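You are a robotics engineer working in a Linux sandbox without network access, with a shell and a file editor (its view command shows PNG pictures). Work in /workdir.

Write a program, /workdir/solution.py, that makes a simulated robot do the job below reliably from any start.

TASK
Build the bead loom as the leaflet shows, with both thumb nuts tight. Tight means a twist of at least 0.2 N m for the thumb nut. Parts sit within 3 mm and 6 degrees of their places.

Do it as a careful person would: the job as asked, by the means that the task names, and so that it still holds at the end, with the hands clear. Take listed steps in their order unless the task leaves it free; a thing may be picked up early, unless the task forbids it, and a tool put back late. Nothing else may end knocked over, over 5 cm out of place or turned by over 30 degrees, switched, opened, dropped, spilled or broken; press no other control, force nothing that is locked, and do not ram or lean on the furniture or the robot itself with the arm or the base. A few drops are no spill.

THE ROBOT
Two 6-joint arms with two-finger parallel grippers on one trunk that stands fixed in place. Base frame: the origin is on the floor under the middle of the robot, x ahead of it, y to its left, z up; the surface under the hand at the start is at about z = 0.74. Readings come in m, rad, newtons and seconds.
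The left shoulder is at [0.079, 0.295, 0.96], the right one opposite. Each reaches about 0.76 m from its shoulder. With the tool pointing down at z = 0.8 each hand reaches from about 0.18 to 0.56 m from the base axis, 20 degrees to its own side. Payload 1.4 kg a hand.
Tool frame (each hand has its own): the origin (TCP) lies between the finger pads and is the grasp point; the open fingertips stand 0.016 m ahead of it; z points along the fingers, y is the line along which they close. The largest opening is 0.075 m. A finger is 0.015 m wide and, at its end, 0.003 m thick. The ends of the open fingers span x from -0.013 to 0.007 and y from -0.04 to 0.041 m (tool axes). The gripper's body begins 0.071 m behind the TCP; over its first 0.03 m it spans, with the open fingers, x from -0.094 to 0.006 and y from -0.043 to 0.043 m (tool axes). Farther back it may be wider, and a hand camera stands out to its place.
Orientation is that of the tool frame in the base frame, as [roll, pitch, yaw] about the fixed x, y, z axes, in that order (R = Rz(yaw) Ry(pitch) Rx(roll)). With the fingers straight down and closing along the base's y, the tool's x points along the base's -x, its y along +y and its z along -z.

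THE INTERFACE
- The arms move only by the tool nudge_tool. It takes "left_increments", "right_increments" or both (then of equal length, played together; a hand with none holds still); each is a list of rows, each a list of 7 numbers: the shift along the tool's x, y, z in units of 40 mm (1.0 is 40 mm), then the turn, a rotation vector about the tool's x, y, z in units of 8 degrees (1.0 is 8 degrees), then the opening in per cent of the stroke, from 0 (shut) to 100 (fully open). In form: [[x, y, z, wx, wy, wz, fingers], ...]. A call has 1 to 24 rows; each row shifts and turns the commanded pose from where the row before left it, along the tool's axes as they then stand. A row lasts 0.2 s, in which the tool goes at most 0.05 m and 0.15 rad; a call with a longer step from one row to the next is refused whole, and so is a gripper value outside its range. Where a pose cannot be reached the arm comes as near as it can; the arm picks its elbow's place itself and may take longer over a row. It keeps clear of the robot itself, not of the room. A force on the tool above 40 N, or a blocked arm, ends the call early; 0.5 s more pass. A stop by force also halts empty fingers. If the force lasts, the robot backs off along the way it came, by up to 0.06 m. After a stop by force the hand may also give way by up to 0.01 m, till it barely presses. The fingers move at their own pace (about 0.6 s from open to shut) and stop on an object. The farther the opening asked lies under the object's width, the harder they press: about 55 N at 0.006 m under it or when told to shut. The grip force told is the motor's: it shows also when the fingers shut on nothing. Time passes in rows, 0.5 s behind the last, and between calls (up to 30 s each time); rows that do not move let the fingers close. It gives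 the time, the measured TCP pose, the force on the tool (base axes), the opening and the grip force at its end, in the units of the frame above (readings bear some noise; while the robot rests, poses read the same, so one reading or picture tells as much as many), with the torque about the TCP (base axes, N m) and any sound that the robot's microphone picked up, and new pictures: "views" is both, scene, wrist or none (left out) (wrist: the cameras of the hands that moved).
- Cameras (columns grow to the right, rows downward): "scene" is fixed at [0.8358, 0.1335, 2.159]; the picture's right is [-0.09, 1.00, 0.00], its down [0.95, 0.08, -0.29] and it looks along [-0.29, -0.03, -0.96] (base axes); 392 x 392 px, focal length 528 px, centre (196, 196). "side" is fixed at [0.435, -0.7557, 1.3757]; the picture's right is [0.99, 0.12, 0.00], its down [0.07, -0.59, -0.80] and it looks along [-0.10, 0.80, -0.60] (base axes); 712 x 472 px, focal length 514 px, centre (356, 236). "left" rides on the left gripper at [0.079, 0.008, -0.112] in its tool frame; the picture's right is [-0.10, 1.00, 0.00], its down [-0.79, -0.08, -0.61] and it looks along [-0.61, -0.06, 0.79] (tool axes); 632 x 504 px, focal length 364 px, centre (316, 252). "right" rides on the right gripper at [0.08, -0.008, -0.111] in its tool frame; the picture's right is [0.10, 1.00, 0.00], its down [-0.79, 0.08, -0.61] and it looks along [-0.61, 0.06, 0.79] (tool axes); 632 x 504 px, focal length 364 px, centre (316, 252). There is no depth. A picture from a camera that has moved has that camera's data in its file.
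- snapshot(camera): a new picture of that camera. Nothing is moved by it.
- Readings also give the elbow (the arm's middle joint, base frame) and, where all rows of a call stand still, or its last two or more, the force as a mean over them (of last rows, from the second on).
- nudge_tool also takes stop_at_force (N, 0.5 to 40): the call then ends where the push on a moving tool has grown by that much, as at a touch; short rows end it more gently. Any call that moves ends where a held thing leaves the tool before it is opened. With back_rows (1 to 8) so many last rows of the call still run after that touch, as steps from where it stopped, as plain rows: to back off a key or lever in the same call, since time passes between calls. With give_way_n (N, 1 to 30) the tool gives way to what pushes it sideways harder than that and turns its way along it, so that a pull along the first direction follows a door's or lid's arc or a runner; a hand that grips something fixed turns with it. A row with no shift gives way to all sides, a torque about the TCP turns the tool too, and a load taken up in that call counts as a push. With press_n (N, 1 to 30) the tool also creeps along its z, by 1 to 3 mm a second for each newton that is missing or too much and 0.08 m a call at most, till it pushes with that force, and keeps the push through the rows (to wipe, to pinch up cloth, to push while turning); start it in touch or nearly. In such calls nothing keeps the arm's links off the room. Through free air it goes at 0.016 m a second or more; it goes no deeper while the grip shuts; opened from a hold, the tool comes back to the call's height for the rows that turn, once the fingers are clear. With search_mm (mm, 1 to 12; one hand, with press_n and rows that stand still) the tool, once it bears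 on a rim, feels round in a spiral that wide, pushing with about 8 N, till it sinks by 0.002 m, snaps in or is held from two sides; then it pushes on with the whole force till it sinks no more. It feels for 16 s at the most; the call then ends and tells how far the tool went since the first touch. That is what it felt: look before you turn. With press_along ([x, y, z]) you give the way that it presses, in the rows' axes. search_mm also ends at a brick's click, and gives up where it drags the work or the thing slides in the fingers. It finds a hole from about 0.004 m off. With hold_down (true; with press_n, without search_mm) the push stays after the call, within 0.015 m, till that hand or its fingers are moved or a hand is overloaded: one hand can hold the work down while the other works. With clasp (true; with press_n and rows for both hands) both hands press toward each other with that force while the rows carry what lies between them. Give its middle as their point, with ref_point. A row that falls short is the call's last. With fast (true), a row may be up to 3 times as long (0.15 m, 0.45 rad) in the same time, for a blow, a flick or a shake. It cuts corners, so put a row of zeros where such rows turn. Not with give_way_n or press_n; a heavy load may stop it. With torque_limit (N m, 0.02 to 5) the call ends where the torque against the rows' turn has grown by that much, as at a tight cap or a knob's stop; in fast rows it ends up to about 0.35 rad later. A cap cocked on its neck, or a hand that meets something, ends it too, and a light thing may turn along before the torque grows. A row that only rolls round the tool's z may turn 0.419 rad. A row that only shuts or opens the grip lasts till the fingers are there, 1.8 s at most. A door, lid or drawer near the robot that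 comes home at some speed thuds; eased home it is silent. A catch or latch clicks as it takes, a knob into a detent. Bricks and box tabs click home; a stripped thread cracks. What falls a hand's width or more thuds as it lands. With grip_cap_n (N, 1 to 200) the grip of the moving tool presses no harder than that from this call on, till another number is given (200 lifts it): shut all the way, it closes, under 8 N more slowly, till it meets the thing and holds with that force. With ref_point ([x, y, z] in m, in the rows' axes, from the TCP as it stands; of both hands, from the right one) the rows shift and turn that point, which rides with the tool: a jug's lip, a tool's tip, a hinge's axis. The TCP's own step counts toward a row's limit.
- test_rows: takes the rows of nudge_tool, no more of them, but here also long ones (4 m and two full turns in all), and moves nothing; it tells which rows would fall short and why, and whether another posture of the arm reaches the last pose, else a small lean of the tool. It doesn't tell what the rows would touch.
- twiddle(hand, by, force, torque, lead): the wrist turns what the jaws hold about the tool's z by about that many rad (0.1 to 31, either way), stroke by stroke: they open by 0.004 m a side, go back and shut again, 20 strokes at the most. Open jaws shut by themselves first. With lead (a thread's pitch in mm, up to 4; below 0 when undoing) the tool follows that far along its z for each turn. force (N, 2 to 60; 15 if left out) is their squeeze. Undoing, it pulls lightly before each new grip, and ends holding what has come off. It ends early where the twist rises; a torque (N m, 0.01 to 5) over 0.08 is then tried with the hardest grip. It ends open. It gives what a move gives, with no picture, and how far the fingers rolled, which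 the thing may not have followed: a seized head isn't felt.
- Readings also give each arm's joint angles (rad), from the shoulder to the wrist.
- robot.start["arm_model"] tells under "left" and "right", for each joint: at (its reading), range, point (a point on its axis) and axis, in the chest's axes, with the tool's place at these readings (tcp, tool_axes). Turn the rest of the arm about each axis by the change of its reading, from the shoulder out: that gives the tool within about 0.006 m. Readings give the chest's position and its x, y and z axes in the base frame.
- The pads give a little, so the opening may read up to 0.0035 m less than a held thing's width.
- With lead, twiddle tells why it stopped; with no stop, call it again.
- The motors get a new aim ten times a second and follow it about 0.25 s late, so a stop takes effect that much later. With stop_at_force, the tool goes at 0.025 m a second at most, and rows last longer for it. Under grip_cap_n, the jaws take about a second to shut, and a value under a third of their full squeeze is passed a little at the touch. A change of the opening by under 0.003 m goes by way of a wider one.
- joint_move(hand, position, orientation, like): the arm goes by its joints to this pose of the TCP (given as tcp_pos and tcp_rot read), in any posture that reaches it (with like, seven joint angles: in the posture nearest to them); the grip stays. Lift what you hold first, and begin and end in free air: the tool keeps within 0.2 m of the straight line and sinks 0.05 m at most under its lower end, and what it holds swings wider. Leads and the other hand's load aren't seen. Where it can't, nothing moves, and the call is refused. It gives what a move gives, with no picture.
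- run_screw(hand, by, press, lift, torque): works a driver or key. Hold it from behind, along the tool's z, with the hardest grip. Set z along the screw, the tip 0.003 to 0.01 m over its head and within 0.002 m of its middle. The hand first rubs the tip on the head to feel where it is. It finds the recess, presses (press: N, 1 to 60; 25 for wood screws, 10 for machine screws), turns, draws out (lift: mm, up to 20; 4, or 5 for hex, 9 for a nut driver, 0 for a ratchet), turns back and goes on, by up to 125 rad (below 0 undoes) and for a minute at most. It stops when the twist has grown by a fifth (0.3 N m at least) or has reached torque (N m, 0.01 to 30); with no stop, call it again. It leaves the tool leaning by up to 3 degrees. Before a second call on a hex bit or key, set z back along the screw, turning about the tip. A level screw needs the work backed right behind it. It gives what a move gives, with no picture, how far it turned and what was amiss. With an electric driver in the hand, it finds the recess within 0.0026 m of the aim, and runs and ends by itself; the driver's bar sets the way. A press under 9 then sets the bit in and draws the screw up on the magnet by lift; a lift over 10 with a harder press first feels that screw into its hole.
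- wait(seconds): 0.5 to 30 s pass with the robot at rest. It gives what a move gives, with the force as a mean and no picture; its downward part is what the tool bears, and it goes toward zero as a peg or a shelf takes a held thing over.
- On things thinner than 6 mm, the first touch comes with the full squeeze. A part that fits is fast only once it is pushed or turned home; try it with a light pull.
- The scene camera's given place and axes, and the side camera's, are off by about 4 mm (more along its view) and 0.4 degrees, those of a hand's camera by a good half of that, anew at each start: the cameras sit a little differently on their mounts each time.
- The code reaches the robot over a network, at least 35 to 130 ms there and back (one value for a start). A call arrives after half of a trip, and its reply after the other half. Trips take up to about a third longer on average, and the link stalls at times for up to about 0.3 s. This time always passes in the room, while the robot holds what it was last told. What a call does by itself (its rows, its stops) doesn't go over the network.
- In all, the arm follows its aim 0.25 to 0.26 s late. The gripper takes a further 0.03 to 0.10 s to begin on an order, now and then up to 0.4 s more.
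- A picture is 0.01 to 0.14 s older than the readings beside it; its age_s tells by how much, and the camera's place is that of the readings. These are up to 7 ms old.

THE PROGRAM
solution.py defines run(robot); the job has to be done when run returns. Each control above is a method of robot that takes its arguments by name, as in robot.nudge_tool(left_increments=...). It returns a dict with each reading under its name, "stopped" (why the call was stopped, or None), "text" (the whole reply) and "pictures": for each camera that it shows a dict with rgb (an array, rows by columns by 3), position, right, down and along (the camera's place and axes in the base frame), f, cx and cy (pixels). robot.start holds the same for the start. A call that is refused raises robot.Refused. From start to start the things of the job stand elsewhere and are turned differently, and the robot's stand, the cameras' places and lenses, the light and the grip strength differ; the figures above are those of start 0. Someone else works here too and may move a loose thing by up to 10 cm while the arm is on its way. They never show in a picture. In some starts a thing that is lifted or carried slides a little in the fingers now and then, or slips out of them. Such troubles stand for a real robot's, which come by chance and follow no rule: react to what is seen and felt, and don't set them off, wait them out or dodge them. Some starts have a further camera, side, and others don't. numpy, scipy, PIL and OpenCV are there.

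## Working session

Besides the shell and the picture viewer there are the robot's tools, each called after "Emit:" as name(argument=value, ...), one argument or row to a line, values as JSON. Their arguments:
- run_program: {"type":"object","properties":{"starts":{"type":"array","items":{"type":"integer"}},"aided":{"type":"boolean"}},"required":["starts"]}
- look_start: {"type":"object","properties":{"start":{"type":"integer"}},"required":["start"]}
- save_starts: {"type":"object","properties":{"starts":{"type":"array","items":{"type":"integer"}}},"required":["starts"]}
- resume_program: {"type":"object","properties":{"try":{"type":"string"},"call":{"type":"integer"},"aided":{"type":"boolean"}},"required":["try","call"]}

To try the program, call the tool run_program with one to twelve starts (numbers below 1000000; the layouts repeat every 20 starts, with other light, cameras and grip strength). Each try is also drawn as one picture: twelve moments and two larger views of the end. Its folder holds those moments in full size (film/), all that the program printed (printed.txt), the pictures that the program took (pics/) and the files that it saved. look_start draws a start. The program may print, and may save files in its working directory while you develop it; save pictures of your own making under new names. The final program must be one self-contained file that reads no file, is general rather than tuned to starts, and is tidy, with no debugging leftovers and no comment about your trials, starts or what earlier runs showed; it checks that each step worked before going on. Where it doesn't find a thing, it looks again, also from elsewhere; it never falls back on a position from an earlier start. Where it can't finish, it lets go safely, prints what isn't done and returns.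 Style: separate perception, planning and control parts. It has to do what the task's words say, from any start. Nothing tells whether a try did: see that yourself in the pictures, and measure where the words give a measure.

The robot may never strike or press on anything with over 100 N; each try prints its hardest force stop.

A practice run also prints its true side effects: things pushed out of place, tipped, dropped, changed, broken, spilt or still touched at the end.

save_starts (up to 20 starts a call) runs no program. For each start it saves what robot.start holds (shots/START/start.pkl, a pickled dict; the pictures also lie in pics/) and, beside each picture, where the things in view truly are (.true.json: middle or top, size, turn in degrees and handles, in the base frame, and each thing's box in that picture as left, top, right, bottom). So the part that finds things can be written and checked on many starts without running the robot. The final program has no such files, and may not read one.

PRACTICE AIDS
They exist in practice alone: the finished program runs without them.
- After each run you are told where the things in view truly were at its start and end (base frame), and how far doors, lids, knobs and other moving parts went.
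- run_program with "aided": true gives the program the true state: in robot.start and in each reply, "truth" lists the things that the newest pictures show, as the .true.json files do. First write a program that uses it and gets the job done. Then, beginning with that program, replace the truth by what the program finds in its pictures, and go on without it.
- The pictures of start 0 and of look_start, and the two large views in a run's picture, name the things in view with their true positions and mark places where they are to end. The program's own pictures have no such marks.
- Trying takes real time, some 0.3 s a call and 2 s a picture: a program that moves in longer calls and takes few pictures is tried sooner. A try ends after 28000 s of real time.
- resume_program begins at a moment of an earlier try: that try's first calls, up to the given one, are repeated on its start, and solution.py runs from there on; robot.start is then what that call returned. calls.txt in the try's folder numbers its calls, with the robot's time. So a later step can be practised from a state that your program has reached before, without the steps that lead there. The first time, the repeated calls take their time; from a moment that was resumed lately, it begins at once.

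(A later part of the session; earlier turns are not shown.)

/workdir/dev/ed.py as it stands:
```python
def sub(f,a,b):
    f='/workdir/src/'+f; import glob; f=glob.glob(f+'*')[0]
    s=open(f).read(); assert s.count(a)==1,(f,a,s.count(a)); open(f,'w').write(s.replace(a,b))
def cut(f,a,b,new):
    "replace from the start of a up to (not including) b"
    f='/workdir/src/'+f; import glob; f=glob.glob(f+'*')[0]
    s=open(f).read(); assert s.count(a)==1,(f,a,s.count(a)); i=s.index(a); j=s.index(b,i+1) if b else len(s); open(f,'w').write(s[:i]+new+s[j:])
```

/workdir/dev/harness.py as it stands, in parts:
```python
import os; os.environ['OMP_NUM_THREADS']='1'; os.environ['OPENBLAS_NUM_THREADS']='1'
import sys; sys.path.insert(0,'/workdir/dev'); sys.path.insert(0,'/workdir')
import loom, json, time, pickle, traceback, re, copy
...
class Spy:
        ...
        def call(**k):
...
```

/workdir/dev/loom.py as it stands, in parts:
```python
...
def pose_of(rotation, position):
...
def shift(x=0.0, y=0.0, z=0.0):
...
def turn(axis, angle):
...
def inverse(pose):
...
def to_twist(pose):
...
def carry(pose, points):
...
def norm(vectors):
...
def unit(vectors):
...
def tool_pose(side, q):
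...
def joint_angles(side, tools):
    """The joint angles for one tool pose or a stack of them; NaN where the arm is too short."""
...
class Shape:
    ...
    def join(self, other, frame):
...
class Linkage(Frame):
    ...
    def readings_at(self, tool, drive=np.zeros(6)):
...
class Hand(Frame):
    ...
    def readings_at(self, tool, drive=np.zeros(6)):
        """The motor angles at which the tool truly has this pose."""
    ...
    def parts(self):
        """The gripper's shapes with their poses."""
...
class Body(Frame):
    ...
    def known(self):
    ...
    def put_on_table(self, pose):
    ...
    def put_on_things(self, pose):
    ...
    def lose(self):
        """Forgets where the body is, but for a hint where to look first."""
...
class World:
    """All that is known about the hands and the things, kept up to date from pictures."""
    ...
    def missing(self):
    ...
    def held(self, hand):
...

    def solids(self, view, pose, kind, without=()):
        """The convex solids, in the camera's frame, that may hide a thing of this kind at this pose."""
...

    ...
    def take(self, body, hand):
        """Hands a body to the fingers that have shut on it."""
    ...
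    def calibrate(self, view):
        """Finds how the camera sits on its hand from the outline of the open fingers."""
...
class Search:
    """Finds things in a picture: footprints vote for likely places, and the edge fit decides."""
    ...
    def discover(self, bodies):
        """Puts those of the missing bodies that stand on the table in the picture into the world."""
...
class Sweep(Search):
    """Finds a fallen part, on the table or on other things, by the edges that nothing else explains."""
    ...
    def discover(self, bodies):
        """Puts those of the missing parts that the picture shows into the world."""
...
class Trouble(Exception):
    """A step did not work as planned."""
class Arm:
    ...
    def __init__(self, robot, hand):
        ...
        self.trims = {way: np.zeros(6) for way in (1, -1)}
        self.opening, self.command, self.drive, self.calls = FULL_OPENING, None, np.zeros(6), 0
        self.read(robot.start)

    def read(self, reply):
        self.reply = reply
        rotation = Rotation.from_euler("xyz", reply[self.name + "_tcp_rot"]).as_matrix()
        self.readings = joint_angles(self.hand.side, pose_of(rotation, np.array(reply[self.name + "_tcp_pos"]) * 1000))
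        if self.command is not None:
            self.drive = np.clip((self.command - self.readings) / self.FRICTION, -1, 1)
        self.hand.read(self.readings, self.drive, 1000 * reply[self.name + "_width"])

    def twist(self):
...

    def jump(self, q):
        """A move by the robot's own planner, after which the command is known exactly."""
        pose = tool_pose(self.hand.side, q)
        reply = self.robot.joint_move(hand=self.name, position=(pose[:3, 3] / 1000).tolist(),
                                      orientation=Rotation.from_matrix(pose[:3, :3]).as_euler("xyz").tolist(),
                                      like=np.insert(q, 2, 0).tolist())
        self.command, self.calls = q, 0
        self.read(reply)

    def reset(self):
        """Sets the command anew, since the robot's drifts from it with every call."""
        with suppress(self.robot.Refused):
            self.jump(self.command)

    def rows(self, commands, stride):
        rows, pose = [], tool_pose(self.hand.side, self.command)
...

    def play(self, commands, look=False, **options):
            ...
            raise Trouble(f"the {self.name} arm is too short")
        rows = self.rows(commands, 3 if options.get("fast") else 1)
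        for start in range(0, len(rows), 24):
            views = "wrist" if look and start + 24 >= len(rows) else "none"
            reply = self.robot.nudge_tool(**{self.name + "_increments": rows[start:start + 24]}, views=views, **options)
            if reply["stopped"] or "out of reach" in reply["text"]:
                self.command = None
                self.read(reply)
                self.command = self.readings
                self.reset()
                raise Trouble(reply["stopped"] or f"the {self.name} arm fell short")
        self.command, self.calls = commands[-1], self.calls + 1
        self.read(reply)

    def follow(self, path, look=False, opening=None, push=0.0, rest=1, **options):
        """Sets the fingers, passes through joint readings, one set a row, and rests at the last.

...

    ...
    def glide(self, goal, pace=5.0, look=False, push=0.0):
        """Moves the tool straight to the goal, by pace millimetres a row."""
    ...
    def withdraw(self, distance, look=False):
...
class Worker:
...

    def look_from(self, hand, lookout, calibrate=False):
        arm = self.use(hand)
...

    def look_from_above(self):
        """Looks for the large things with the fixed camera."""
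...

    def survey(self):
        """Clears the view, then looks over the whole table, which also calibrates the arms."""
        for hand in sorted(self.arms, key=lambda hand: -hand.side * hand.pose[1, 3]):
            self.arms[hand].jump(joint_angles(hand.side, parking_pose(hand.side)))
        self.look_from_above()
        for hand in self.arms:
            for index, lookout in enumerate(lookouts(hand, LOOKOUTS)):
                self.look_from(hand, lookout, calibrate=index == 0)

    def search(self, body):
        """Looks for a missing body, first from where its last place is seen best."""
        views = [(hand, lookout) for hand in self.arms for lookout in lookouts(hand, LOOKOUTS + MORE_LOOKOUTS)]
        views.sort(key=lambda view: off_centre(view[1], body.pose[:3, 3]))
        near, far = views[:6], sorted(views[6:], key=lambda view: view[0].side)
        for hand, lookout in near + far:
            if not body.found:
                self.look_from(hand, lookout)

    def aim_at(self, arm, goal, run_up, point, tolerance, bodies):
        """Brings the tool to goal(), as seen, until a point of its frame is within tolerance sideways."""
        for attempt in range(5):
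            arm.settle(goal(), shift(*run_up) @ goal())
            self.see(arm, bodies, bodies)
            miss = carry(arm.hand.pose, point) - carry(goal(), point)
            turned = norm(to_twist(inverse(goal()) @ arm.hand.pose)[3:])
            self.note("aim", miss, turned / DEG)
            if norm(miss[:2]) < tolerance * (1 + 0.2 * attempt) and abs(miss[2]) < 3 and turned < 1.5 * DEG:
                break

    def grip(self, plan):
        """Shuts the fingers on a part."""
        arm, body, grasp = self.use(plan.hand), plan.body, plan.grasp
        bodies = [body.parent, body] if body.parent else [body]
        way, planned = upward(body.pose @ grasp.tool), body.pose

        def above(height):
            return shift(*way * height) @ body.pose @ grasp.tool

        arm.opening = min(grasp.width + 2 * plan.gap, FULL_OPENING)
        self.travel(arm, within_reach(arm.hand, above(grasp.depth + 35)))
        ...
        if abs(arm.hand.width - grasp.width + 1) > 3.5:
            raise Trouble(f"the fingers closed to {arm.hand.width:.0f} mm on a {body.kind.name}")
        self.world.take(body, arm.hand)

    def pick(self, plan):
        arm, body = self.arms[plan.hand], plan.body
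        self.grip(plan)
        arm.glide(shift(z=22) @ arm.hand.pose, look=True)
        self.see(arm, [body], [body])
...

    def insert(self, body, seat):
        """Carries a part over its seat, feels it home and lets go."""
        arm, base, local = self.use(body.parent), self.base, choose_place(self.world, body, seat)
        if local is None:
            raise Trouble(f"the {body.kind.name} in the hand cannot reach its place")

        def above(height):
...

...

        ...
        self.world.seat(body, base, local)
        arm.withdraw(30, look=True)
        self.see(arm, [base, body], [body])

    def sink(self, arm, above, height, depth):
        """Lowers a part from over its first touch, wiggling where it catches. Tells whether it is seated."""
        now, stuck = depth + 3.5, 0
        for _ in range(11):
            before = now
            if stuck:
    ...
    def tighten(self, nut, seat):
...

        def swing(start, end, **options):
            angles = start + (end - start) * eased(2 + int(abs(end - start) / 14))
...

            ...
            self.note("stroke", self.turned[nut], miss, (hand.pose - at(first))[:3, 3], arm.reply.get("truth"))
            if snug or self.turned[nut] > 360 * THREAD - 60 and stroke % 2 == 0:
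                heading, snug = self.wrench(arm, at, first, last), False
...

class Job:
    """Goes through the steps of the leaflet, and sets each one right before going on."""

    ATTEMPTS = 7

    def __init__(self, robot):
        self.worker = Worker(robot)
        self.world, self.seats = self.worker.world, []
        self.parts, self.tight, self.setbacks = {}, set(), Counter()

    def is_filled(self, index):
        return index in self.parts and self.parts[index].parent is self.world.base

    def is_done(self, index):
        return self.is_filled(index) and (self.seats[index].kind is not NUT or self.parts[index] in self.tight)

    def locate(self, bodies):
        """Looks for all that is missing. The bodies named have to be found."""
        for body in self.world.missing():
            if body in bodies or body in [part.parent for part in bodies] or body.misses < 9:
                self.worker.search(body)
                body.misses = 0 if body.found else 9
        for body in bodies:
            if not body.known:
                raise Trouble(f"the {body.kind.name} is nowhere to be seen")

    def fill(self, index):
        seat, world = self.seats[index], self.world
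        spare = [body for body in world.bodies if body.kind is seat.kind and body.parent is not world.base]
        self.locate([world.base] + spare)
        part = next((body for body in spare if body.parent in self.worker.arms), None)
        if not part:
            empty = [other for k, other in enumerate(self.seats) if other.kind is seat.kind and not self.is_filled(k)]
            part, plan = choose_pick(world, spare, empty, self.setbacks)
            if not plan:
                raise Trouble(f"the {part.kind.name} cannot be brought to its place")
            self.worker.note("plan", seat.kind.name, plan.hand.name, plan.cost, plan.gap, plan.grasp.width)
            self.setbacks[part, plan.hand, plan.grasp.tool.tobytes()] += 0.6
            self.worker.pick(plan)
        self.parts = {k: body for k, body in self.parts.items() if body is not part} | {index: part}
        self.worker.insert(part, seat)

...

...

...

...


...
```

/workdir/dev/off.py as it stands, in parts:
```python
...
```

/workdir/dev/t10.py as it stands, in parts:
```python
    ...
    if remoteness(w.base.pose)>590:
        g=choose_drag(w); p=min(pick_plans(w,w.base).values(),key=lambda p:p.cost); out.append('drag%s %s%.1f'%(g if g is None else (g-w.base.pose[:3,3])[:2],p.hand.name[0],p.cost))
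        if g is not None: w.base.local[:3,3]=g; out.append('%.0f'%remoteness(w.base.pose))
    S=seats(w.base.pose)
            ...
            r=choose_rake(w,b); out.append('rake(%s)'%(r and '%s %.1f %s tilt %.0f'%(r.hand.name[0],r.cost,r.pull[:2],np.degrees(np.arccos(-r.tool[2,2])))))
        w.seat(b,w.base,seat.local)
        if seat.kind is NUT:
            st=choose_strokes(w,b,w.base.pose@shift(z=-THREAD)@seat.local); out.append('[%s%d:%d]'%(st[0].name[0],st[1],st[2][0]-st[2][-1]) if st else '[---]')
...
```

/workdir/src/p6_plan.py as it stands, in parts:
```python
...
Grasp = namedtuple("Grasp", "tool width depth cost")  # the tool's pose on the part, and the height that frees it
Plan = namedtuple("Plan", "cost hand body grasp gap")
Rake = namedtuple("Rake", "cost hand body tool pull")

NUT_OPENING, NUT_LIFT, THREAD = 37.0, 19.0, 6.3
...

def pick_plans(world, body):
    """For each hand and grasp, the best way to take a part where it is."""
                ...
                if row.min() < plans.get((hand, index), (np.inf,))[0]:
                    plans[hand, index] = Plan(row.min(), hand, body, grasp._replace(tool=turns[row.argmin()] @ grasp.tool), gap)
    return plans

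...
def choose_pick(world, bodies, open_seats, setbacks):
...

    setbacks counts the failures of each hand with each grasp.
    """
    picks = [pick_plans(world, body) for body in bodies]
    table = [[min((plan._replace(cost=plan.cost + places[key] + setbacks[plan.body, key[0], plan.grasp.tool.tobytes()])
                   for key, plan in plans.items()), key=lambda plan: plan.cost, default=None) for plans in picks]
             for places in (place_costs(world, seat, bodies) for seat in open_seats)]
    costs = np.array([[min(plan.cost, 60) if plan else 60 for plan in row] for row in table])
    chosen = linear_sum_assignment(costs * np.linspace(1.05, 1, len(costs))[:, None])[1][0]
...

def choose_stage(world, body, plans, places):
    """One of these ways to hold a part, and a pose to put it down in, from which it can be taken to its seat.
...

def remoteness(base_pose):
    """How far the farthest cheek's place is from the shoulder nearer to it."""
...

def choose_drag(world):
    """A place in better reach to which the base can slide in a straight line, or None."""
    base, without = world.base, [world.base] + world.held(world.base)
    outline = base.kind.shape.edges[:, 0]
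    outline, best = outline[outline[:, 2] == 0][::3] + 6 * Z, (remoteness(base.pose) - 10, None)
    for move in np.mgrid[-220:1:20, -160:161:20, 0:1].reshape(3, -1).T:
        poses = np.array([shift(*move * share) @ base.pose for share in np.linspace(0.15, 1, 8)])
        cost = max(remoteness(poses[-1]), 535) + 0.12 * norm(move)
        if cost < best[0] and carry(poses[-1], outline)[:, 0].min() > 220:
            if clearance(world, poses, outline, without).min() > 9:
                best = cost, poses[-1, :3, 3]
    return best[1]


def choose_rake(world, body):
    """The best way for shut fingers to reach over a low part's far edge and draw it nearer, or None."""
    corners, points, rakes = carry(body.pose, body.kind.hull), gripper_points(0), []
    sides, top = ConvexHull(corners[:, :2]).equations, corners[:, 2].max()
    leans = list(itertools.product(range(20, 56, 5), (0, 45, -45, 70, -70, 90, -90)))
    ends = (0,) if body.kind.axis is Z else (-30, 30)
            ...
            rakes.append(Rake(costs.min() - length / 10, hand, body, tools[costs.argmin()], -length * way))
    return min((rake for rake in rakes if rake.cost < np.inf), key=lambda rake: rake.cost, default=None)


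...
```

```bash
cd /workdir; cp -r src /tmp/src_019b; cat > /tmp/e1.py <<'EOF'
import sys; sys.path.insert(0,'/workdir/dev')
from ed import *
# ---- arm
sub('p7','''        self.opening, self.command, self.drive, self.calls = FULL_OPENING, None, np.zeros(6), 0
        self.read(robot.start)

    def read(self, reply):
        self.reply = reply
        rotation = Rotation.from_euler("xyz", reply[self.name + "_tcp_rot"]).as_matrix()
        self.readings = joint_angles(self.hand.side, pose_of(rotation, np.array(reply[self.name + "_tcp_pos"]) * 1000))
        if self.command is not None:
            self.drive = np.clip((self.command - self.readings) / self.FRICTION, -1, 1)
        self.hand.read(self.readings, self.drive, 1000 * reply[self.name + "_width"])
''','''        self.opening, self.calls = FULL_OPENING, 0
        self.read(robot.start)

    def read(self, reply, command=None):
        """Takes in the robot's reply to a command. Where that is not known, the readings stand in for it."""
        rotation = Rotation.from_euler("xyz", reply[self.name + "_tcp_rot"]).as_matrix()
        tool = pose_of(rotation, np.array(reply[self.name + "_tcp_pos"]) * 1000)
        self.reply, self.readings = reply, joint_angles(self.hand.side, tool)
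        self.command = self.readings if command is None else command
        self.drive = np.clip((self.command - self.readings) / self.FRICTION, -1, 1)
        self.hand.read(self.readings, self.drive, 1000 * reply[self.name + "_width"])
''')
cut('p7','    def jump(self, q):','    def rows(','''    def jump(self, q):
        """A move by the robot's own planner, if it agrees, after which the command is known exactly."""
        pose = tool_pose(self.hand.side, q)
        with suppress(self.robot.Refused):
            reply = self.robot.joint_move(hand=self.name, position=(pose[:3, 3] / 1000).tolist(),
                                          orientation=Rotation.from_matrix(pose[:3, :3]).as_euler("xyz").tolist(),
                                          like=np.insert(q, 2, 0).tolist())
            self.calls = 0
            self.read(reply, q)

    def reset(self):
        """Sets the command anew, since the robot's drifts from it with every call."""
        self.jump(self.command)

''')
cut('p7','        rows = self.rows(commands, 3 if','    def follow(','''        rows = self.rows(commands, 3 if options.get("fast") else 1)
        for start in range(0, len(rows), 24):
            options[self.name + "_increments"] = rows[start:start + 24]
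            try:
                reply = self.robot.nudge_tool(views="wrist" if look and start + 24 >= len(rows) else "none", **options)
            except self.robot.Refused as refusal:
                reply = self.robot.wait(seconds=0.5) | {"stopped": str(refusal)}
            if reply["stopped"] or "out of reach" in reply["text"]:
                self.read(reply)
                self.reset()
                raise Trouble(reply["stopped"] or f"the {self.name} arm fell short")
        self.calls += 1
        self.read(reply, commands[-1])

''')
# ---- worker
cut('p8','    def look_from(self, hand','    def look_from_above','''    def look_from(self, hand, lookout, first=(), calibrate=False):
        """Looks at the table from a pose, also for what is missing there. Returns the matches."""
        arm = self.use(hand)
        arm.opening = arm.opening if self.world.held(hand) else FULL_OPENING
        try:
            self.travel(arm, lookout)
        except Trouble:
            self.check_grip(arm)
        if calibrate:
            self.world.calibrate(self.view(arm))
        matches = self.see(arm, first)
        Search(self.world, self.view(arm)).discover(body for body in self.world.missing() if not body.handled)
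        return matches

''')
cut('p8','        for hand in sorted(self.arms, key=lambda hand: -hand.side','    def aim_at(','''        for hand in sorted(self.arms, key=lambda hand: -hand.side * hand.pose[1, 3]):
            self.arms[hand].jump(joint_angles(hand.side, parking_pose(hand.side)))
        self.look_from_above()
        for hand in self.arms:
            for index, lookout in enumerate(lookouts(hand, LOOKOUTS)):
                self.look_from(hand, lookout, calibrate=index == 0)

    def search(self, body):
        """Looks for a missing body around its last place, if it had one, and then all over the table."""
        hint, may_have_fallen = np.r_[body.pose[:2, 3], TABLE], body.kind in STANCES and body.pose[2, 3] > 0
        views = [(hand, lookout) for hand in self.arms for lookout in lookouts(hand, LOOKOUTS + MORE_LOOKOUTS)]
        views.sort(key=lambda view: off_centre(view[1], hint))
        for hand, lookout in close_views(self.world, hint) + views[:6] + sorted(views[6:], key=lambda view: view[0].side):
            self.look_from(hand, lookout)
            if may_have_fallen and not body.found:
                Sweep(self.world, self.view(self.arms[hand])).discover([body])
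            if body.found:
                return
        for arm in self.arms.values():
            self.park(arm)
        self.look_from_above()

    def inspect(self, bodies):
        """Looks at parts on the base from several sides, and gives up those that do not show."""
        scores = {body: [] for body in bodies}
        for hand, lookout in close_views(self.world, self.base.pose[:3, 3] + 40 * Z):
            for body, match in self.look_from(hand, lookout, [self.base, *bodies]).items():
                if body in scores and match and match.count > 30:
                    scores[body].append(match.score)
            self.note("inspect", [(body.kind.name, np.round(found, 2).tolist()) for body, found in scores.items()])
            if all(max(found, default=0) > World.SURE_FIT for found in scores.values()):
                break
        for body, found in scores.items():
            if max(found, default=1) < World.GOOD_FIT:
                body.lose()

''')
sub('p8','''on a {body.kind.name}")
        self.world.take(body, arm.hand)

    def pick(self, plan):
        arm, body = self.arms[plan.hand], plan.body
        self.grip(plan)
''','''on a {body.kind.name}")

    def pick(self, plan):
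        arm, body = self.arms[plan.hand], plan.body
        self.grip(plan)
        self.world.take(body, arm.hand)
''')
sub('p8','''    def insert(self, body, seat):
        """Carries a part over its seat, feels it home and lets go."""
        arm, base, local = self.use(body.parent), self.base, choose_place(self.world, body, seat)
        if local is None:
            raise Trouble(f"the {body.kind.name} in the hand cannot reach its place")
''','''    def put_down(self, body, pose):
        """Lays a part on the table."""
        arm = self.use(body.parent)
        self.travel(arm, within_reach(arm.hand, shift(z=25) @ pose @ inverse(body.local)))
        self.see(arm, [body], [body])
        tool = pose @ inverse(body.local)
        arm.glide(shift(z=-3) @ tool, 3, push=1.0)
        arm.relax()
        arm.set_opening(arm.hand.width + 12)
        body.put_on_table(shift(*(arm.hand.pose - tool)[:2, 3]) @ pose)
        arm.withdraw(30, look=True)
        self.see(arm, [body], [body])

    def drag(self, plan, move):
        """Slides the base by one of its pegs."""
        arm, base = self.arms[plan.hand], self.base
        self.grip(plan)
        start, tool, way = base.pose[:3, 3], arm.hand.pose, unit(move)
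        for _ in range(10):
            gone, before = (base.pose[:3, 3] - start) @ way, arm.hand.pose
            if gone > norm(move) - 12:
                break
            arm.glide(shift(*way * min(gone + 55, norm(move) + 8)) @ tool, 4, look=True)
            base.put_on_table(shift(*(arm.hand.pose - before)[:2, 3]) @ base.pose)
            self.see(arm, [base], [base])
            self.note("dragged", base.pose[:3, 3] - start, (arm.hand.pose - tool)[:3, 3], arm.reply.get("truth"))
        arm.relax()
        arm.set_opening(25)
        arm.withdraw(35, look=True)
        self.see(arm, [base], [base])

    def rake(self, plan):
        """Draws a part nearer with the tips of the shut fingers, after which it has to be found anew."""
        arm, body = self.use(plan.hand), plan.body
        local = inverse(body.pose) @ plan.tool

        def above(height):
            return shift(z=height) @ body.pose @ local

        arm.opening = 0
        self.travel(arm, within_reach(arm.hand, above(40)))
        self.see(arm, [body], [body])
        self.aim_at(arm, lambda: above(12), 10 * Z, 16 * Z, 2.0, [body])
        arm.glide(above(0), look=True)
        self.see(arm, [body])
        self.note("rake from", (arm.hand.pose - above(0))[:3, 3])
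        arm.glide(shift(*plan.pull) @ above(0), 4, look=True)
        self.note("rake to", (arm.hand.pose - above(0))[:3, 3])
        body.local = shift(*plan.pull) @ body.pose
        body.lose()
        self.see(arm)
        arm.withdraw(40)

    def insert(self, body, seat, local):
        """Carries a part over its seat, feels it home into this pose on the base and lets go."""
        arm, base = self.use(body.parent), self.base
''')
sub('p8','''        arm.withdraw(30, look=True)
        self.see(arm, [base, body], [body])

    def sink(''','''        arm.withdraw(30, look=True)
        self.see(arm, [base, body], [body])
        self.note("seated", to_twist(inverse(base.pose @ local) @ body.pose) * [1, 1, 1, 57, 57, 57])
        if not is_seated(self.world, body, seat):
            body.put_on_things(body.pose)
            raise Trouble(f"the {body.kind.name} sits askew")

    def sink(''')
cut('p8','        def swing(start, end, **options):','            if snug or self.turned','''        def swing(start, end, lifts=(0,), **options):
            angles = start + (end - start) * eased(2 + int(abs(end - start) / 14))
            poses = [shift(z=lift) @ at(start) for lift in lifts[1:]] + [shift(z=lifts[-1]) @ at(a) for a in angles]
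            arm.follow(np.array([hand.readings_at(pose) for pose in poses]), rest=2, fast=True, **options)

        arm.opening = NUT_OPENING
        self.travel(arm, within_reach(hand, shift(z=40) @ at(middle)))
        self.see(arm, [base, nut], [base, nut])
        self.aim_at(arm, lambda: shift(z=NUT_LIFT) @ at(middle), 10 * Z, 8 * Z, 1.5, [base])
        heading, snug = middle, False
        for stroke in range(int(4000 / (first - last))):
            lifts = np.linspace(0, NUT_LIFT, 4)[0 if stroke else -1:]
            swing(heading, first, lifts, look=True, opening=NUT_OPENING)
            self.see(arm, [base], [base])
            if arm.calls > 16:
                arm.reset()
            miss = (hand.pose - shift(z=NUT_LIFT) @ at(first))[:3, 3]
            arm.glide(at(first), 7)
            self.note("stroke", self.turned[nut], miss, (hand.pose - at(first))[:3, 3], arm.reply.get("truth"))
''')
cut('p8','class Job:',None,'''class Job:
    """Goes through the steps of the leaflet, and sets each one right before going on."""

    ATTEMPTS, REMOTE, AWKWARD = 10, 590, 7

    def __init__(self, robot):
        self.worker = Worker(robot)
        self.world, self.seats, self.parts, self.tight = self.worker.world, [], {}, set()
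        self.setbacks, self.vain_searches, self.shifts, self.insertions = (Counter() for _ in range(4))

    def is_filled(self, index):
        return index in self.parts and self.parts[index].parent is self.world.base

    def is_done(self, index):
        return self.is_filled(index) and (self.seats[index].kind is not NUT or self.parts[index] in self.tight)

    def undone(self):
        return [index for index in range(len(self.seats)) if not self.is_done(index)]

    def locate(self, bodies):
        """Looks for all that is missing, and harder for these bodies if none is known. Returns the known ones."""
        for body in self.world.missing():
            needed = not any(part.known for part in bodies) and any(body in (part, part.parent) for part in bodies)
            if not body.found and self.vain_searches[body] < (3 if needed else 1):
                self.worker.search(body)
                self.vain_searches[body] += not body.found
        if not any(body.known for body in bodies):
            raise Trouble(f"the {bodies[0].kind.name} is nowhere to be seen")
        return [body for body in bodies if body.known]

    def draw_base_near(self):
        base = self.world.base
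        if remoteness(base.pose) > self.REMOTE and self.shifts[base] < 3 and (drag := choose_drag(self.world)):
            self.shifts[base] += 1
            self.worker.note("drag", drag[0].hand.name, drag[0].cost, drag[1])
            self.worker.drag(*drag)

    def fetch(self, spare, empty):
        """Takes a part for the first of the empty seats. One that lies awkwardly is only put in a better place."""
        part, plan = choose_pick(self.world, spare, empty[:len(spare)], self.setbacks)
        cost, stage = plan.cost if plan else np.inf, None
        if cost > self.AWKWARD and self.shifts[part] < 3:
            picks = pick_plans(self.world, part).values()
            remote = all(pick.cost > self.AWKWARD for pick in picks) and part.kind in (BAR, NUT)
            if remote and (rake := choose_rake(self.world, part)):
                self.shifts[part] += 1
                self.worker.note("rake", part.kind.name, cost, rake.hand.name, rake.cost, rake.pull)
                return self.worker.rake(rake)
            staged = choose_stage(self.world, part, picks, empty[0])
            if staged and staged.cost + self.AWKWARD < cost:
                plan, stage = staged.plan, staged.pose
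                self.shifts[part] += 1
        if not plan:
            raise Trouble(f"the {part.kind.name} cannot be brought to its place")
        self.worker.note("plan", part.kind.name, plan.hand.name, plan.cost, plan.gap, plan.grasp.width)
        self.setbacks[part, plan.hand, plan.grasp.tool.tobytes()] += 0.6
        self.insertions[part] = 0
        self.worker.pick(plan)
        if stage is not None:
            self.worker.note("stage", stage[:3, 3])
            self.worker.put_down(part, stage)

    def lay_aside(self, part, seat=None):
        """Puts a part from a hand on the table, if it can be, so that it may be taken to the seat from there."""
        grasp = Grasp(inverse(part.local), part.parent.width, 0, 0)
        staged = choose_stage(self.world, part, [Plan(0, part.parent, part, grasp, 6)], seat)
        if staged:
            self.worker.put_down(part, staged.pose)

    def fill(self, index):
        """Brings a seat nearer to being filled: by taking a part, by moving one, or by putting it in."""
        seat, world = self.seats[index], self.world
        self.locate([world.base])
        spare = self.locate([body for body in world.bodies if body.kind is seat.kind and body.parent is not world.base])
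        self.parts = {k: body for k, body in self.parts.items() if self.is_filled(k)}
        for body in spare:
            if not body.parent and is_seated(world, body, seat):
                self.parts[index] = body
                return world.seat(body, world.base, inverse(world.base.pose) @ body.pose)
        for body in world.in_hands():
            if body not in spare:
                self.lay_aside(body)
        if not world.in_hands():
            self.draw_base_near()
            empty = [other for k, other in enumerate(self.seats) if other.kind is seat.kind and k not in self.parts]
            self.fetch(spare, empty)
        for part in set(world.in_hands()) & set(spare):
            local = choose_place(world, part, seat)
            self.insertions[part] += 1
            if local is None or self.insertions[part] % 3 == 0:
                self.lay_aside(part, seat)
            else:
                self.parts[index] = part
                self.worker.insert(part, seat, local)

    def step(self, index):
        if not self.is_filled(index):
            self.fill(index)
        if self.is_filled(index) and not self.is_done(index):
            self.locate([self.world.base])
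            self.worker.tighten(self.parts[index], self.seats[index])
            self.tight.add(self.parts[index])
        if not self.undone():
            self.worker.inspect([part for part in self.parts.values() if part.kind in (ROLLER, REED, TEAL, RED)])

    def recover(self):
        """Finds out which hands still hold a part, opens the others and raises them all."""
        for hand, arm in self.worker.arms.items():
            self.worker.check_grip(arm)
            if hand.pose[2, 3] < TABLE + 130:
                arm.relax()
                if not self.world.held(hand):
                    arm.set_opening(hand.width + 10 * (arm.opening == 0))
                arm.withdraw(45)

    def build(self):
        self.worker.survey()
        self.locate([self.world.base])
        self.seats, attempts, shaken = seats(self.world.base.pose), Counter(), False
        while self.undone() and attempts[index := self.undone()[0]] < self.ATTEMPTS:
            attempts[index] += 1
            try:
                if shaken:
                    self.recover()
                shaken = True
                self.step(index)
                shaken = False
                self.worker.note("done", index)
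            except Trouble as trouble:
                self.worker.note("TROUBLE", trouble)
                print(f"Setback: {trouble}.")

    def finish(self):
        """Lets go of everything, moves the hands clear and reports."""
        with suppress(Trouble):
            self.recover()
            for part in self.world.in_hands():
                self.lay_aside(part)
        for arm in self.worker.arms.values():
            with suppress(Trouble):
                self.worker.park(arm)
        undone = [self.seats[index].kind.name for index in self.undone()] if self.seats else ["everything"]
        print("Not done: " + ", ".join(undone) if undone else "The loom is built and both nuts are tight.")


def run(robot):
    job = Job(robot)
    try:
        job.build()
    except Trouble as trouble:
        print(f"Giving up: {trouble}.")
    finally:
        job.finish()
''')
sub('p4','''    def solids(self, view''','''    def in_hands(self):
        return [body for body in self.bodies if isinstance(body.parent, Hand)]

    def solids(self, view''')
sub('p6','''Rake = namedtuple("Rake", "cost hand body tool pull")
''','''Stage = namedtuple("Stage", "cost plan pose")  # a way to take a part, and a pose to put it down in
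Rake = namedtuple("Rake", "cost hand body tool pull")
''')
cut('p6','def choose_stage(','def remoteness','''def choose_stage(world, body, plans, seat):
    """The best of these ways to hold a part for laying it down so that it can be taken to a seat, or None."""
    kind, (turns, extra), hands = body.kind, symmetries(body.kind), list(world.hands.values())
    poses = np.array([shift(*spot) @ turn(Z, heading * DEG) @ stance @ turns for spot in free_spots(world, body)
                      for stance in STANCES[kind]
                      for heading in range(0, 360, 360 if kind.axis is Z and stance[2, 2] ** 2 > 0.5 else 30)])
    if not len(poses):
        return None

    def costs(grasp):
        found = grasp_costs(world, kind, poses.reshape(-1, 4, 4), grasp.tool, grasp.width + 12, 30, [body])
        return dict(zip(hands, found.reshape(2, *poses.shape[:2]) + extra))

    onward, places, stages = np.full(len(poses), 40.0), place_costs(world, seat, [body]) if seat else {}, []
    for index, grasp in enumerate(GRASPS[kind]):
        if any(places.get((hand, index), np.inf) < np.inf for hand in hands):
            for hand, table in costs(grasp).items():
                onward = np.minimum(onward, table.min(1) + grasp.cost + places[hand, index])
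    for plan in sorted(plans, key=lambda plan: plan.cost)[:20]:
        table = plan.cost + costs(plan.grasp)[plan.hand] + onward[:, None]
        stages.append(Stage(table.min(), plan, poses.reshape(-1, 4, 4)[table.argmin()]))
    return cheapest(stages)


''')
cut('p6','def choose_drag(','def choose_rake','''def choose_drag(world):
    """A grasp on a peg and a straight move that bring the base into better reach, or None."""
    base, without = world.base, [world.base] + world.held(world.base)
    outline = base.kind.shape.edges[:, 0]
    outline, least, best = outline[outline[:, 2] == 0][::3] + 6 * Z, remoteness(base.pose) - 10, None
    for move in np.mgrid[-220:1:20, -160:161:20, 0:1].reshape(3, -1).T:
        poses = np.array([shift(*move * share) @ base.pose for share in np.linspace(0.15, 1, 8)])
        cost = max(remoteness(poses[-1]), 535) + 0.12 * norm(move)
        if cost < least and carry(poses[-1], outline)[:, 0].min() > 220:
            if clearance(world, poses, outline, without).min() > 9:
                least, best = cost, move
    if best is None:
        return None
    plan = cheapest(plan._replace(cost=plan.cost + strain(plan.hand, shift(*best) @ base.pose @ plan.grasp.tool))
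                    for plan in pick_plans(world, base).values())
    return plan and (plan, best)


''')
sub('p6','''    return min((rake for rake in rakes if rake.cost < np.inf), key=lambda rake: rake.cost, default=None)
''','''    return cheapest(rakes)
''')
sub('p6','''def pick_plans(world''','''def cheapest(plans):
    return min((plan for plan in plans if plan.cost < np.inf), key=lambda plan: plan.cost, default=None)


def pick_plans(world''')
sub('p6','''    table = [[min((plan._replace(cost=plan.cost + places[key] + setbacks[plan.body, key[0], plan.grasp.tool.tobytes()])
                   for key, plan in plans.items()), key=lambda plan: plan.cost, default=None) for plans in picks]
             for places in (place_costs(world, seat, bodies) for seat in open_seats)]
''','''    table = [[cheapest(plan._replace(cost=plan.cost + places[key] + setbacks[plan.key]) for key, plan in plans.items())
              for plans in picks] for places in (place_costs(world, seat, bodies) for seat in open_seats)]
''')
sub('p6','''Plan = namedtuple("Plan", "cost hand body grasp gap")
''','''Plan = namedtuple("Plan", "cost hand body grasp gap key")  # gap is the room by each finger; key names the plan
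''')
sub('p6','''                    plans[hand, index] = Plan(row.min(), hand, body, grasp._replace(tool=turns[row.argmin()] @ grasp.tool), gap)
''','''                    turned = grasp._replace(tool=turns[row.argmin()] @ grasp.tool)
                    plans[hand, index] = Plan(row.min(), hand, body, turned, gap, (body, hand, index))
''')
sub('p6','setbacks counts the failures of each hand with each grasp.','setbacks holds an extra cost for the plans that have been tried.')
sub('p8','self.setbacks[part, plan.hand, plan.grasp.tool.tobytes()] += 0.6','self.setbacks[plan.key] += 0.6')
sub('p8','Plan(0, part.parent, part, grasp, 6)','Plan(0, part.parent, part, grasp, 6, None)')
EOF
python /tmp/e1.py; python - <<'EOF'
import re
s=open('/workdir/dev/t10.py').read()
s=s.replace("""        g=choose_drag(w); p=min(pick_plans(w,w.base).values(),key=lambda p:p.cost); out.append('drag%s %s%.1f'%(g if g is None else (g-w.base.pose[:3,3])[:2],p.hand.name[0],p.cost))
        if g is not None: w.base.local[:3,3]=g;""","""        p,g=choose_drag(w); out.append('drag%s %s%.1f'%(g[:2],p.hand.name[0],p.cost))
        if g is not None: w.base.local[:3,3]+=g;""")
s=s.replace("        w.seat(b,w.base,seat.local)\n","""        if not p or p.cost>7:
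            t1=time.time(); st=choose_stage(w,b,pick_plans(w,b).values(),seat); out.append('stage(%s %.0fs)'%(st and '%.1f'%st.cost,time.time()-t1))
        w.seat(b,w.base,seat.local)\n""")
open('/workdir/dev/t10.py','w').write(s)
EOF
cd dev; python t10.py 2 11 13 19 9
```

```text
2 drag[-160    0] r0.4 531 chR1.5 chR2.0 chL0.3 chL0.3 baR1.3 baL0.7 nuR0.4 [r20:160] nuL0.1 [r20:160] roR4.4 roL0.3 reR2.0 reL0.2 teR0.0 reL1.1 11s
11 chL0.6 chL0.4 chR1.1 chR0.2 baL0.7 baR0.7 nuL0.0 [l20:160] nu--- rake(l -1.0 [-35.6  54.4] tilt 50) stage(None 1s) [r20:160] roL1.2 roR3.6 reL2.4 reR1.6 teR0.7 reL0.1 11s
13 chL0.8 chL1.1 chL2.1 chR0.6 baL0.2 ba--- rake(l -4.3 [-57.7 -30. ] tilt 40) stage(None 0s) nuL0.4 [l20:170] nuR0.4 [l20:145] roL0.5 roR14.0 stage(14.8 8s) reL0.5 reR5.4 teR1.5 reL0.2 18s
19 drag[-60 -40] r0.4 534 chL0.8 chR0.3 chR1.3 chR0.3 baL3.2 baR0.2 nuR0.0 [r20:160] nuR0.4 [r20:160] roL0.5 roR1.0 reL0.4 reR1.1 teR0.0 reL3.3 10s
9 chL0.8 chL0.4 chR0.4 chR0.4 baL0.4 baR0.5 nuL0.2 [l20:160] nuR0.1 [r20:160] roL0.2 roR0.2 reL0.2 reR0.2 teR0.0 reL1.9 10s
```

Emit:
run_program(
  starts=[22,31,33],
  aided=true,
)

```text
start 22: the program ran to its end; ended at 1060 s after 426 calls; force stops 0; side effects: none; picture: runs/020_start22/film.png
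truly, at the start (base frame, m): loom base middle [0.56, -0.043, 0.766], turned 5.0 degrees; loom cheek middle [0.485, 0.21, 0.785], turned -28.0 degrees; loom cheek middle [0.462, 0.168, 0.785], turned -28.0 degrees; warp roller middle [0.535, 0.343, 0.76], turned -113.0 degrees; spring reed middle [0.516, 0.298, 0.76], turned -113.0 degrees; clamp bar middle [0.37, 0.298, 0.745], turned 8.0 degrees; teal thread spool middle [0.363, -0.225, 0.758], turned 133.0 degrees; loom cheek middle [0.466, -0.208, 0.785], turned 0.0 degrees; loom cheek middle [0.466, -0.256, 0.785], turned 0.0 degrees; warp roller middle [0.647, -0.214, 0.76], turned -77.0 degrees; spring reed middle [0.657, -0.261, 0.76], turned -77.0 degrees; clamp bar middle [0.542, -0.292, 0.745], turned 1.0 degrees; red thread spool middle [0.639, 0.169, 0.758], turned 124.0 degrees; thumb nut middle [0.426, 0.339, 0.747], turned 163.0 degrees; thumb nut middle [0.469, -0.158, 0.747], turned 91.0 degrees; roller rest middle [0.526, 0.321, 0.751], turned -113.0 degrees
truly, at the end (base frame, m): loom base middle [0.391, -0.066, 0.765], turned -30.0 degrees; loom cheek middle [0.268, -0.047, 0.784], turned 150.0 degrees; loom cheek middle [0.313, 0.031, 0.785], turned 150.0 degrees; warp roller middle [0.264, 0.006, 0.789], turned 150.0 degrees; spring reed middle [0.294, -0.012, 0.816], turned 150.0 degrees; clamp bar middle [0.319, -0.025, 0.772], turned -30.0 degrees; teal thread spool middle [0.411, -0.078, 0.775], turned 148.0 degrees; loom cheek middle [0.468, -0.163, 0.787], turned -30.0 degrees; loom cheek middle [0.513, -0.085, 0.788], turned -30.0 degrees; warp roller middle [0.517, -0.139, 0.792], turned -30.0 degrees; spring reed middle [0.485, -0.123, 0.819], turned -30.0 degrees; clamp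 bar middle [0.461, -0.108, 0.774], turned -30.0 degrees; red thread spool middle [0.37, -0.054, 0.774], turned 110.0 degrees; thumb nut middle [0.32, -0.025, 0.784], turned 43.0 degrees; thumb nut middle [0.462, -0.107, 0.786], turned -33.0 degrees; roller rest middle [0.525, 0.32, 0.751], turned -113.0 degrees
The loom is built and both nuts are tight.

start 31: the program ran to its end; ended at 1153 s after 478 calls; force stops 0; side effects: none; picture: runs/020_start31/film.png
truly, at the start (base frame, m): loom base middle [0.487, 0.065, 0.766], turned -92.0 degrees; loom cheek middle [0.421, 0.367, 0.785], turned 4.0 degrees; loom cheek middle [0.424, 0.32, 0.785], turned 4.0 degrees; warp roller middle [0.646, 0.3, 0.76], turned -79.0 degrees; spring reed middle [0.655, 0.252, 0.76], turned -79.0 degrees; clamp bar middle [0.457, 0.523, 0.745], turned -152.0 degrees; teal thread spool middle [0.507, -0.338, 0.758], turned 13.0 degrees; loom cheek middle [0.449, -0.16, 0.785], turned -15.0 degrees; loom cheek middle [0.436, -0.206, 0.785], turned -15.0 degrees; warp roller middle [0.643, -0.088, 0.76], turned -76.0 degrees; spring reed middle [0.655, -0.136, 0.76], turned -76.0 degrees; clamp bar middle [0.373, -0.374, 0.745], turned 4.0 degrees; red thread spool middle [0.336, 0.18, 0.758], turned 112.0 degrees; thumb nut middle [0.349, 0.061, 0.747], turned -56.0 degrees; thumb nut middle [0.672, -0.009, 0.747], turned 60.0 degrees; cheek stand middle [0.451, -0.186, 0.748], turned -15.0 degrees
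truly, at the end (base frame, m): loom base middle [0.487, 0.065, 0.766], turned -92.0 degrees; loom cheek middle [0.447, 0.182, 0.787], turned 87.0 degrees; loom cheek middle [0.537, 0.179, 0.787], turned 87.0 degrees; warp roller middle [0.492, 0.211, 0.792], turned -92.0 degrees; spring reed middle [0.49, 0.175, 0.819], turned -92.0 degrees; clamp bar middle [0.491, 0.147, 0.775], turned 88.0 degrees; teal thread spool middle [0.487, 0.089, 0.776], turned 55.0 degrees; loom cheek middle [0.527, -0.053, 0.787], turned -92.0 degrees; loom cheek middle [0.437, -0.049, 0.787], turned -92.0 degrees; warp roller middle [0.482, -0.081, 0.792], turned -92.0 degrees; spring reed middle [0.481, -0.045, 0.819], turned -92.0 degrees; clamp bar middle [0.484, -0.017, 0.775], turned 88.0 degrees; red thread spool middle [0.485, 0.041, 0.776], turned 79.0 degrees; thumb nut middle [0.49, 0.147, 0.787], turned -97.0 degrees; thumb nut middle [0.483, -0.017, 0.787], turned -30.0 degrees; cheek stand middle [0.431, 0.344, 0.748], turned 4.0 degrees
Setback: the nut has moved.
Setback: the left arm is too short.
The loom is built and both nuts are tight.

start 33: the program ran to its end; ended at 347 s after 144 calls; force stops 0; side effects: none; picture: runs/020_start33/film.png
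truly, at the start (base frame, m): loom base middle [0.511, 0.115, 0.766], turned -91.0 degrees; loom cheek middle [0.397, 0.428, 0.785], turned -4.0 degrees; loom cheek middle [0.394, 0.38, 0.785], turned -4.0 degrees; warp roller middle [0.589, 0.409, 0.76], turned -72.0 degrees; spring reed middle [0.604, 0.363, 0.76], turned -72.0 degrees; clamp bar middle [0.647, 0.571, 0.745], turned -150.0 degrees; teal thread spool middle [0.48, -0.295, 0.758], turned -134.0 degrees; loom cheek middle [0.427, -0.103, 0.785], turned -1.0 degrees; loom cheek middle [0.426, -0.151, 0.785], turned -1.0 degrees; warp roller middle [0.691, -0.078, 0.76], turned -117.0 degrees; spring reed middle [0.669, -0.121, 0.76], turned -117.0 degrees; clamp bar middle [0.373, 0.108, 0.745], turned -131.0 degrees; red thread spool middle [0.471, 0.589, 0.758], turned 116.0 degrees; thumb nut middle [0.632, 0.288, 0.747], turned -45.0 degrees; thumb nut middle [0.454, -0.222, 0.747], turned 88.0 degrees; cheek stand middle [0.405, 0.403, 0.748], turned -4.0 degrees
truly, at the end (base frame, m): loom base middle [0.511, 0.115, 0.766], turned -91.0 degrees; loom cheek middle [0.553, -0.001, 0.787], turned -91.0 degrees; loom cheek middle [0.467, 0.232, 0.787], turned 89.0 degrees; warp roller middle [0.589, 0.409, 0.76], turned -72.0 degrees; spring reed middle [0.604, 0.363, 0.76], turned -72.0 degrees; clamp bar middle [0.626, 0.561, 0.745], turned -131.0 degrees; teal thread spool middle [0.48, -0.295, 0.758], turned -134.0 degrees; loom cheek middle [0.558, 0.231, 0.787], turned 89.0 degrees; loom cheek middle [0.463, 0.0, 0.787], turned -91.0 degrees; warp roller middle [0.691, -0.078, 0.76], turned -117.0 degrees; spring reed middle [0.669, -0.121, 0.76], turned -117.0 degrees; clamp bar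 middle [0.513, 0.197, 0.775], turned -92.0 degrees; red thread spool middle [0.471, 0.589, 0.758], turned 116.0 degrees; thumb nut middle [0.632, 0.288, 0.747], turned -45.0 degrees; thumb nut middle [0.454, -0.222, 0.747], turned 88.0 degrees; cheek stand middle [0.403, 0.403, 0.748], turned -4.0 degrees
Setback: the bar cannot be brought to its place.
Setback: the bar cannot be brought to its place.
Setback: the bar cannot be brought to its place.
Setback: the bar cannot be brought to its place.
Setback: the bar cannot be brought to its place.
Setback: the bar cannot be brought to its place.
Setback: the bar cannot be brought to its place.
Not done: bar, nut, nut, roller, roller, reed, reed, teal spool, red spool
```

```bash
cd /workdir; python dev/sm.py 020; grep -v "see " runs/020_start22/log.txt | sed -n 14,40p | cut -c1-220; echo; grep -n -v "see " runs/020_start33/log.txt | tail -32 | cut -c1-200
```

```text
020_start22 cheR@48 124s a3 | cheR@65 37s a3 w1 | cheL@83 42s a2 | cheL@100 39s a2 | barR@122 47s a5 | barL@143 49s a3 w1 | nutR@225 234s a5 T56/4.6 | nutL@304 218s a3 T44/10. | rolR@324 45s a4 | rolL@344 41s a3 | reeR@363 43s a4 | reeL@383 41s a4 | teaR@402 41s a3 | redL@425 54s a4 || redL  end 426 1060s
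020_start31 cheL@40 114s a3 w2 | cheL@57 34s a2 | cheR@78 44s a5 | cheR@97 36s a4 | barL@118 44s a4 | barR@140 49s a5 w1 | nutL@224 225s a7 T62/0.0 | nutL@235 28s a5<234:LOST nut [633.2  39.3 740.4]> | nutL@259 62s a4<239:nut has moved><246:left arm is too short><258:LOST nut [631.9  42.9 739.7]> | nutL@349 241s a8 T59/-0. | rolL@374 54s a9 | rolR@394 41s a4 | reeL@416 49s a7 | reeR@436 41s a6 | teaR@455 37s a4 | redL@477 49s a4 || redL  end 478 1153s
020_start33 cheL@41 107s a5 | cheL@61 41s a5 | cheL@78 33s a3 | cheR@101 52s a5 w1 | barL@119 38s a3 | barL@126 20s a1<125:LOST bar [586.6 541.3 740. ]> | barL@133 22s a1<132:LOST bar [583.5 540.8 740. ]> | barL@141 25s a2<140:LOST bar [580.4 539.7 740. ]> || barL <143:bar cannot be brought to its place><143:bar cannot be brought to its place><143:bar cannot be brought to its place><143:bar cannot be brought to its place> end 144 347s
[22 72s] aim [0.3 1.4 2.7] 0.16
[24 75s] at grasp [0.5 1.5 2.4] [-0.8  0.5  1. ]
[27 81s] found base [516.7 -39.6 740.4] 4.66
[27 81s] dragged [-44.8  -3.4   0.1] [-45.5  -1.5  -0.3] [('base', [0.515, -0.047, 0.766], 2.0)]
[28 85s] found base [469.3 -40.2 740.5] 2.09
[28 85s] dragged [-93.3  -3.1  -0. ] [-93.9  -0.5  -0.7] [('base', [0.467, -0.046, 0.765], 0.0)]
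[29 88s] found base [420.4 -42.8 740.4] 0.34
[29 88s] dragged [-141.8   -5.6   -0.1] [-142.6   -2.2   -0.7] [('base', [0.419, -0.049, 0.765], -1.0)]
[30 91s] found base [398.7 -43.1 740.4] -1.42
[30 91s] dragged [-163.5   -5.3   -0.1] [-164.3   -1.4   -0.7] [('base', [0.397, -0.048, 0.765], -3.0)]
[33 95s] plan cheek right 0.65 8 30
[36 104s] aim [ 0.1 -0.5 -1. ] 0.21
[37 106s] at grasp [0.4 0.  0.2] [0.4 0.  0.2]
[40 110s] in hand [-0.5  0.3 -0.3  0.3  0.3 -0.1] 29.10
[43 117s] aim [-0.4 -0.7 -1.6] 0.15
[44 118s] at [-0.2 -0.4  8.4 -0.1  0.1 -0.1]
[45 120s] at [-0.1 -0.5  0.8 -0.2  0.1 -0.1]
[48 124s] seated [ 0.  -0.2 -0.   0.  -0.  -0.1]
[48 124s] done 0
[48 124s] plan cheek right 1.68 8 30
[51 131s] aim [0.8 0.3 0.9] 0.30
[52 134s] at grasp [0.3 0.4 0.7] [0.3 0.4 0.7]
[55 138s] in hand [-0.2 -0.4 -0.7 -0.   0.  -0.2] 29.40
[58 146s] aim [-0.9 -0.9 -0.1] 0.27
[59 148s] aim [-0.7  1.1  0.5] 0.20
[60 150s] at [-0.6  0.4 11.6 -0.2 -0.  -0. ]
[60 150s] wiggle

141:[119 271s] seated [-0.  -0.3  0.2 -0.  -1.1 -1.2]
142:[119 271s] done 4
143:[119 271s] rake bar inf left -4.47 [-57.6 -30.1  -0. ]
146:[123 283s] aim [-0.4  0.8  0.1] 0.21
148:[124 285s] rake from [-0.3  1.3  1.7]
149:[125 289s] rake to [-57.5 -24.    4.3]
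150:[125 289s] LOST bar [586.6 541.3 740. ]
152:[126 291s] done 5
154:[128 297s] found bar [641.1 571.  740. ] 121.94
155:[128 297s] rake bar inf left -4.56 [-57.6 -30.2  -0. ]
158:[130 306s] aim [0.5 0.1 1.4] 0.18
160:[131 307s] rake from [0.7 0.2 1.7]
161:[132 312s] rake to [-55.9 -24.5   5.4]
162:[132 312s] LOST bar [583.5 540.8 740. ]
164:[133 313s] done 5
166:[135 319s] found bar [637.8 569.8 740. ] 123.95
167:[135 319s] rake bar inf left -4.71 [-57.5 -30.2  -0. ]
170:[137 328s] aim [2.7 0.7 4.9] 0.61
172:[138 330s] aim [-0.5 -0.1 -0.7] 0.22
174:[139 332s] rake from [-0.7 -0.7  0.3]
175:[140 336s] rake to [-58.  -25.6   3. ]
176:[140 336s] LOST bar [580.4 539.7 740. ]
178:[141 338s] done 5
180:[143 343s] found bar [622.9 562.2 740. ] 138.73
181:[143 343s] TROUBLE the bar cannot be brought to its place
182:[143 343s] TROUBLE the bar cannot be brought to its place
183:[143 343s] TROUBLE the bar cannot be brought to its place
184:[143 343s] TROUBLE the bar cannot be brought to its place
185:[143 343s] TROUBLE the bar cannot be brought to its place
186:[143 343s] TROUBLE the bar cannot be brought to its place
187:[143 343s] TROUBLE the bar cannot be brought to its place
188:[144 347s] cpu 31.27
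```

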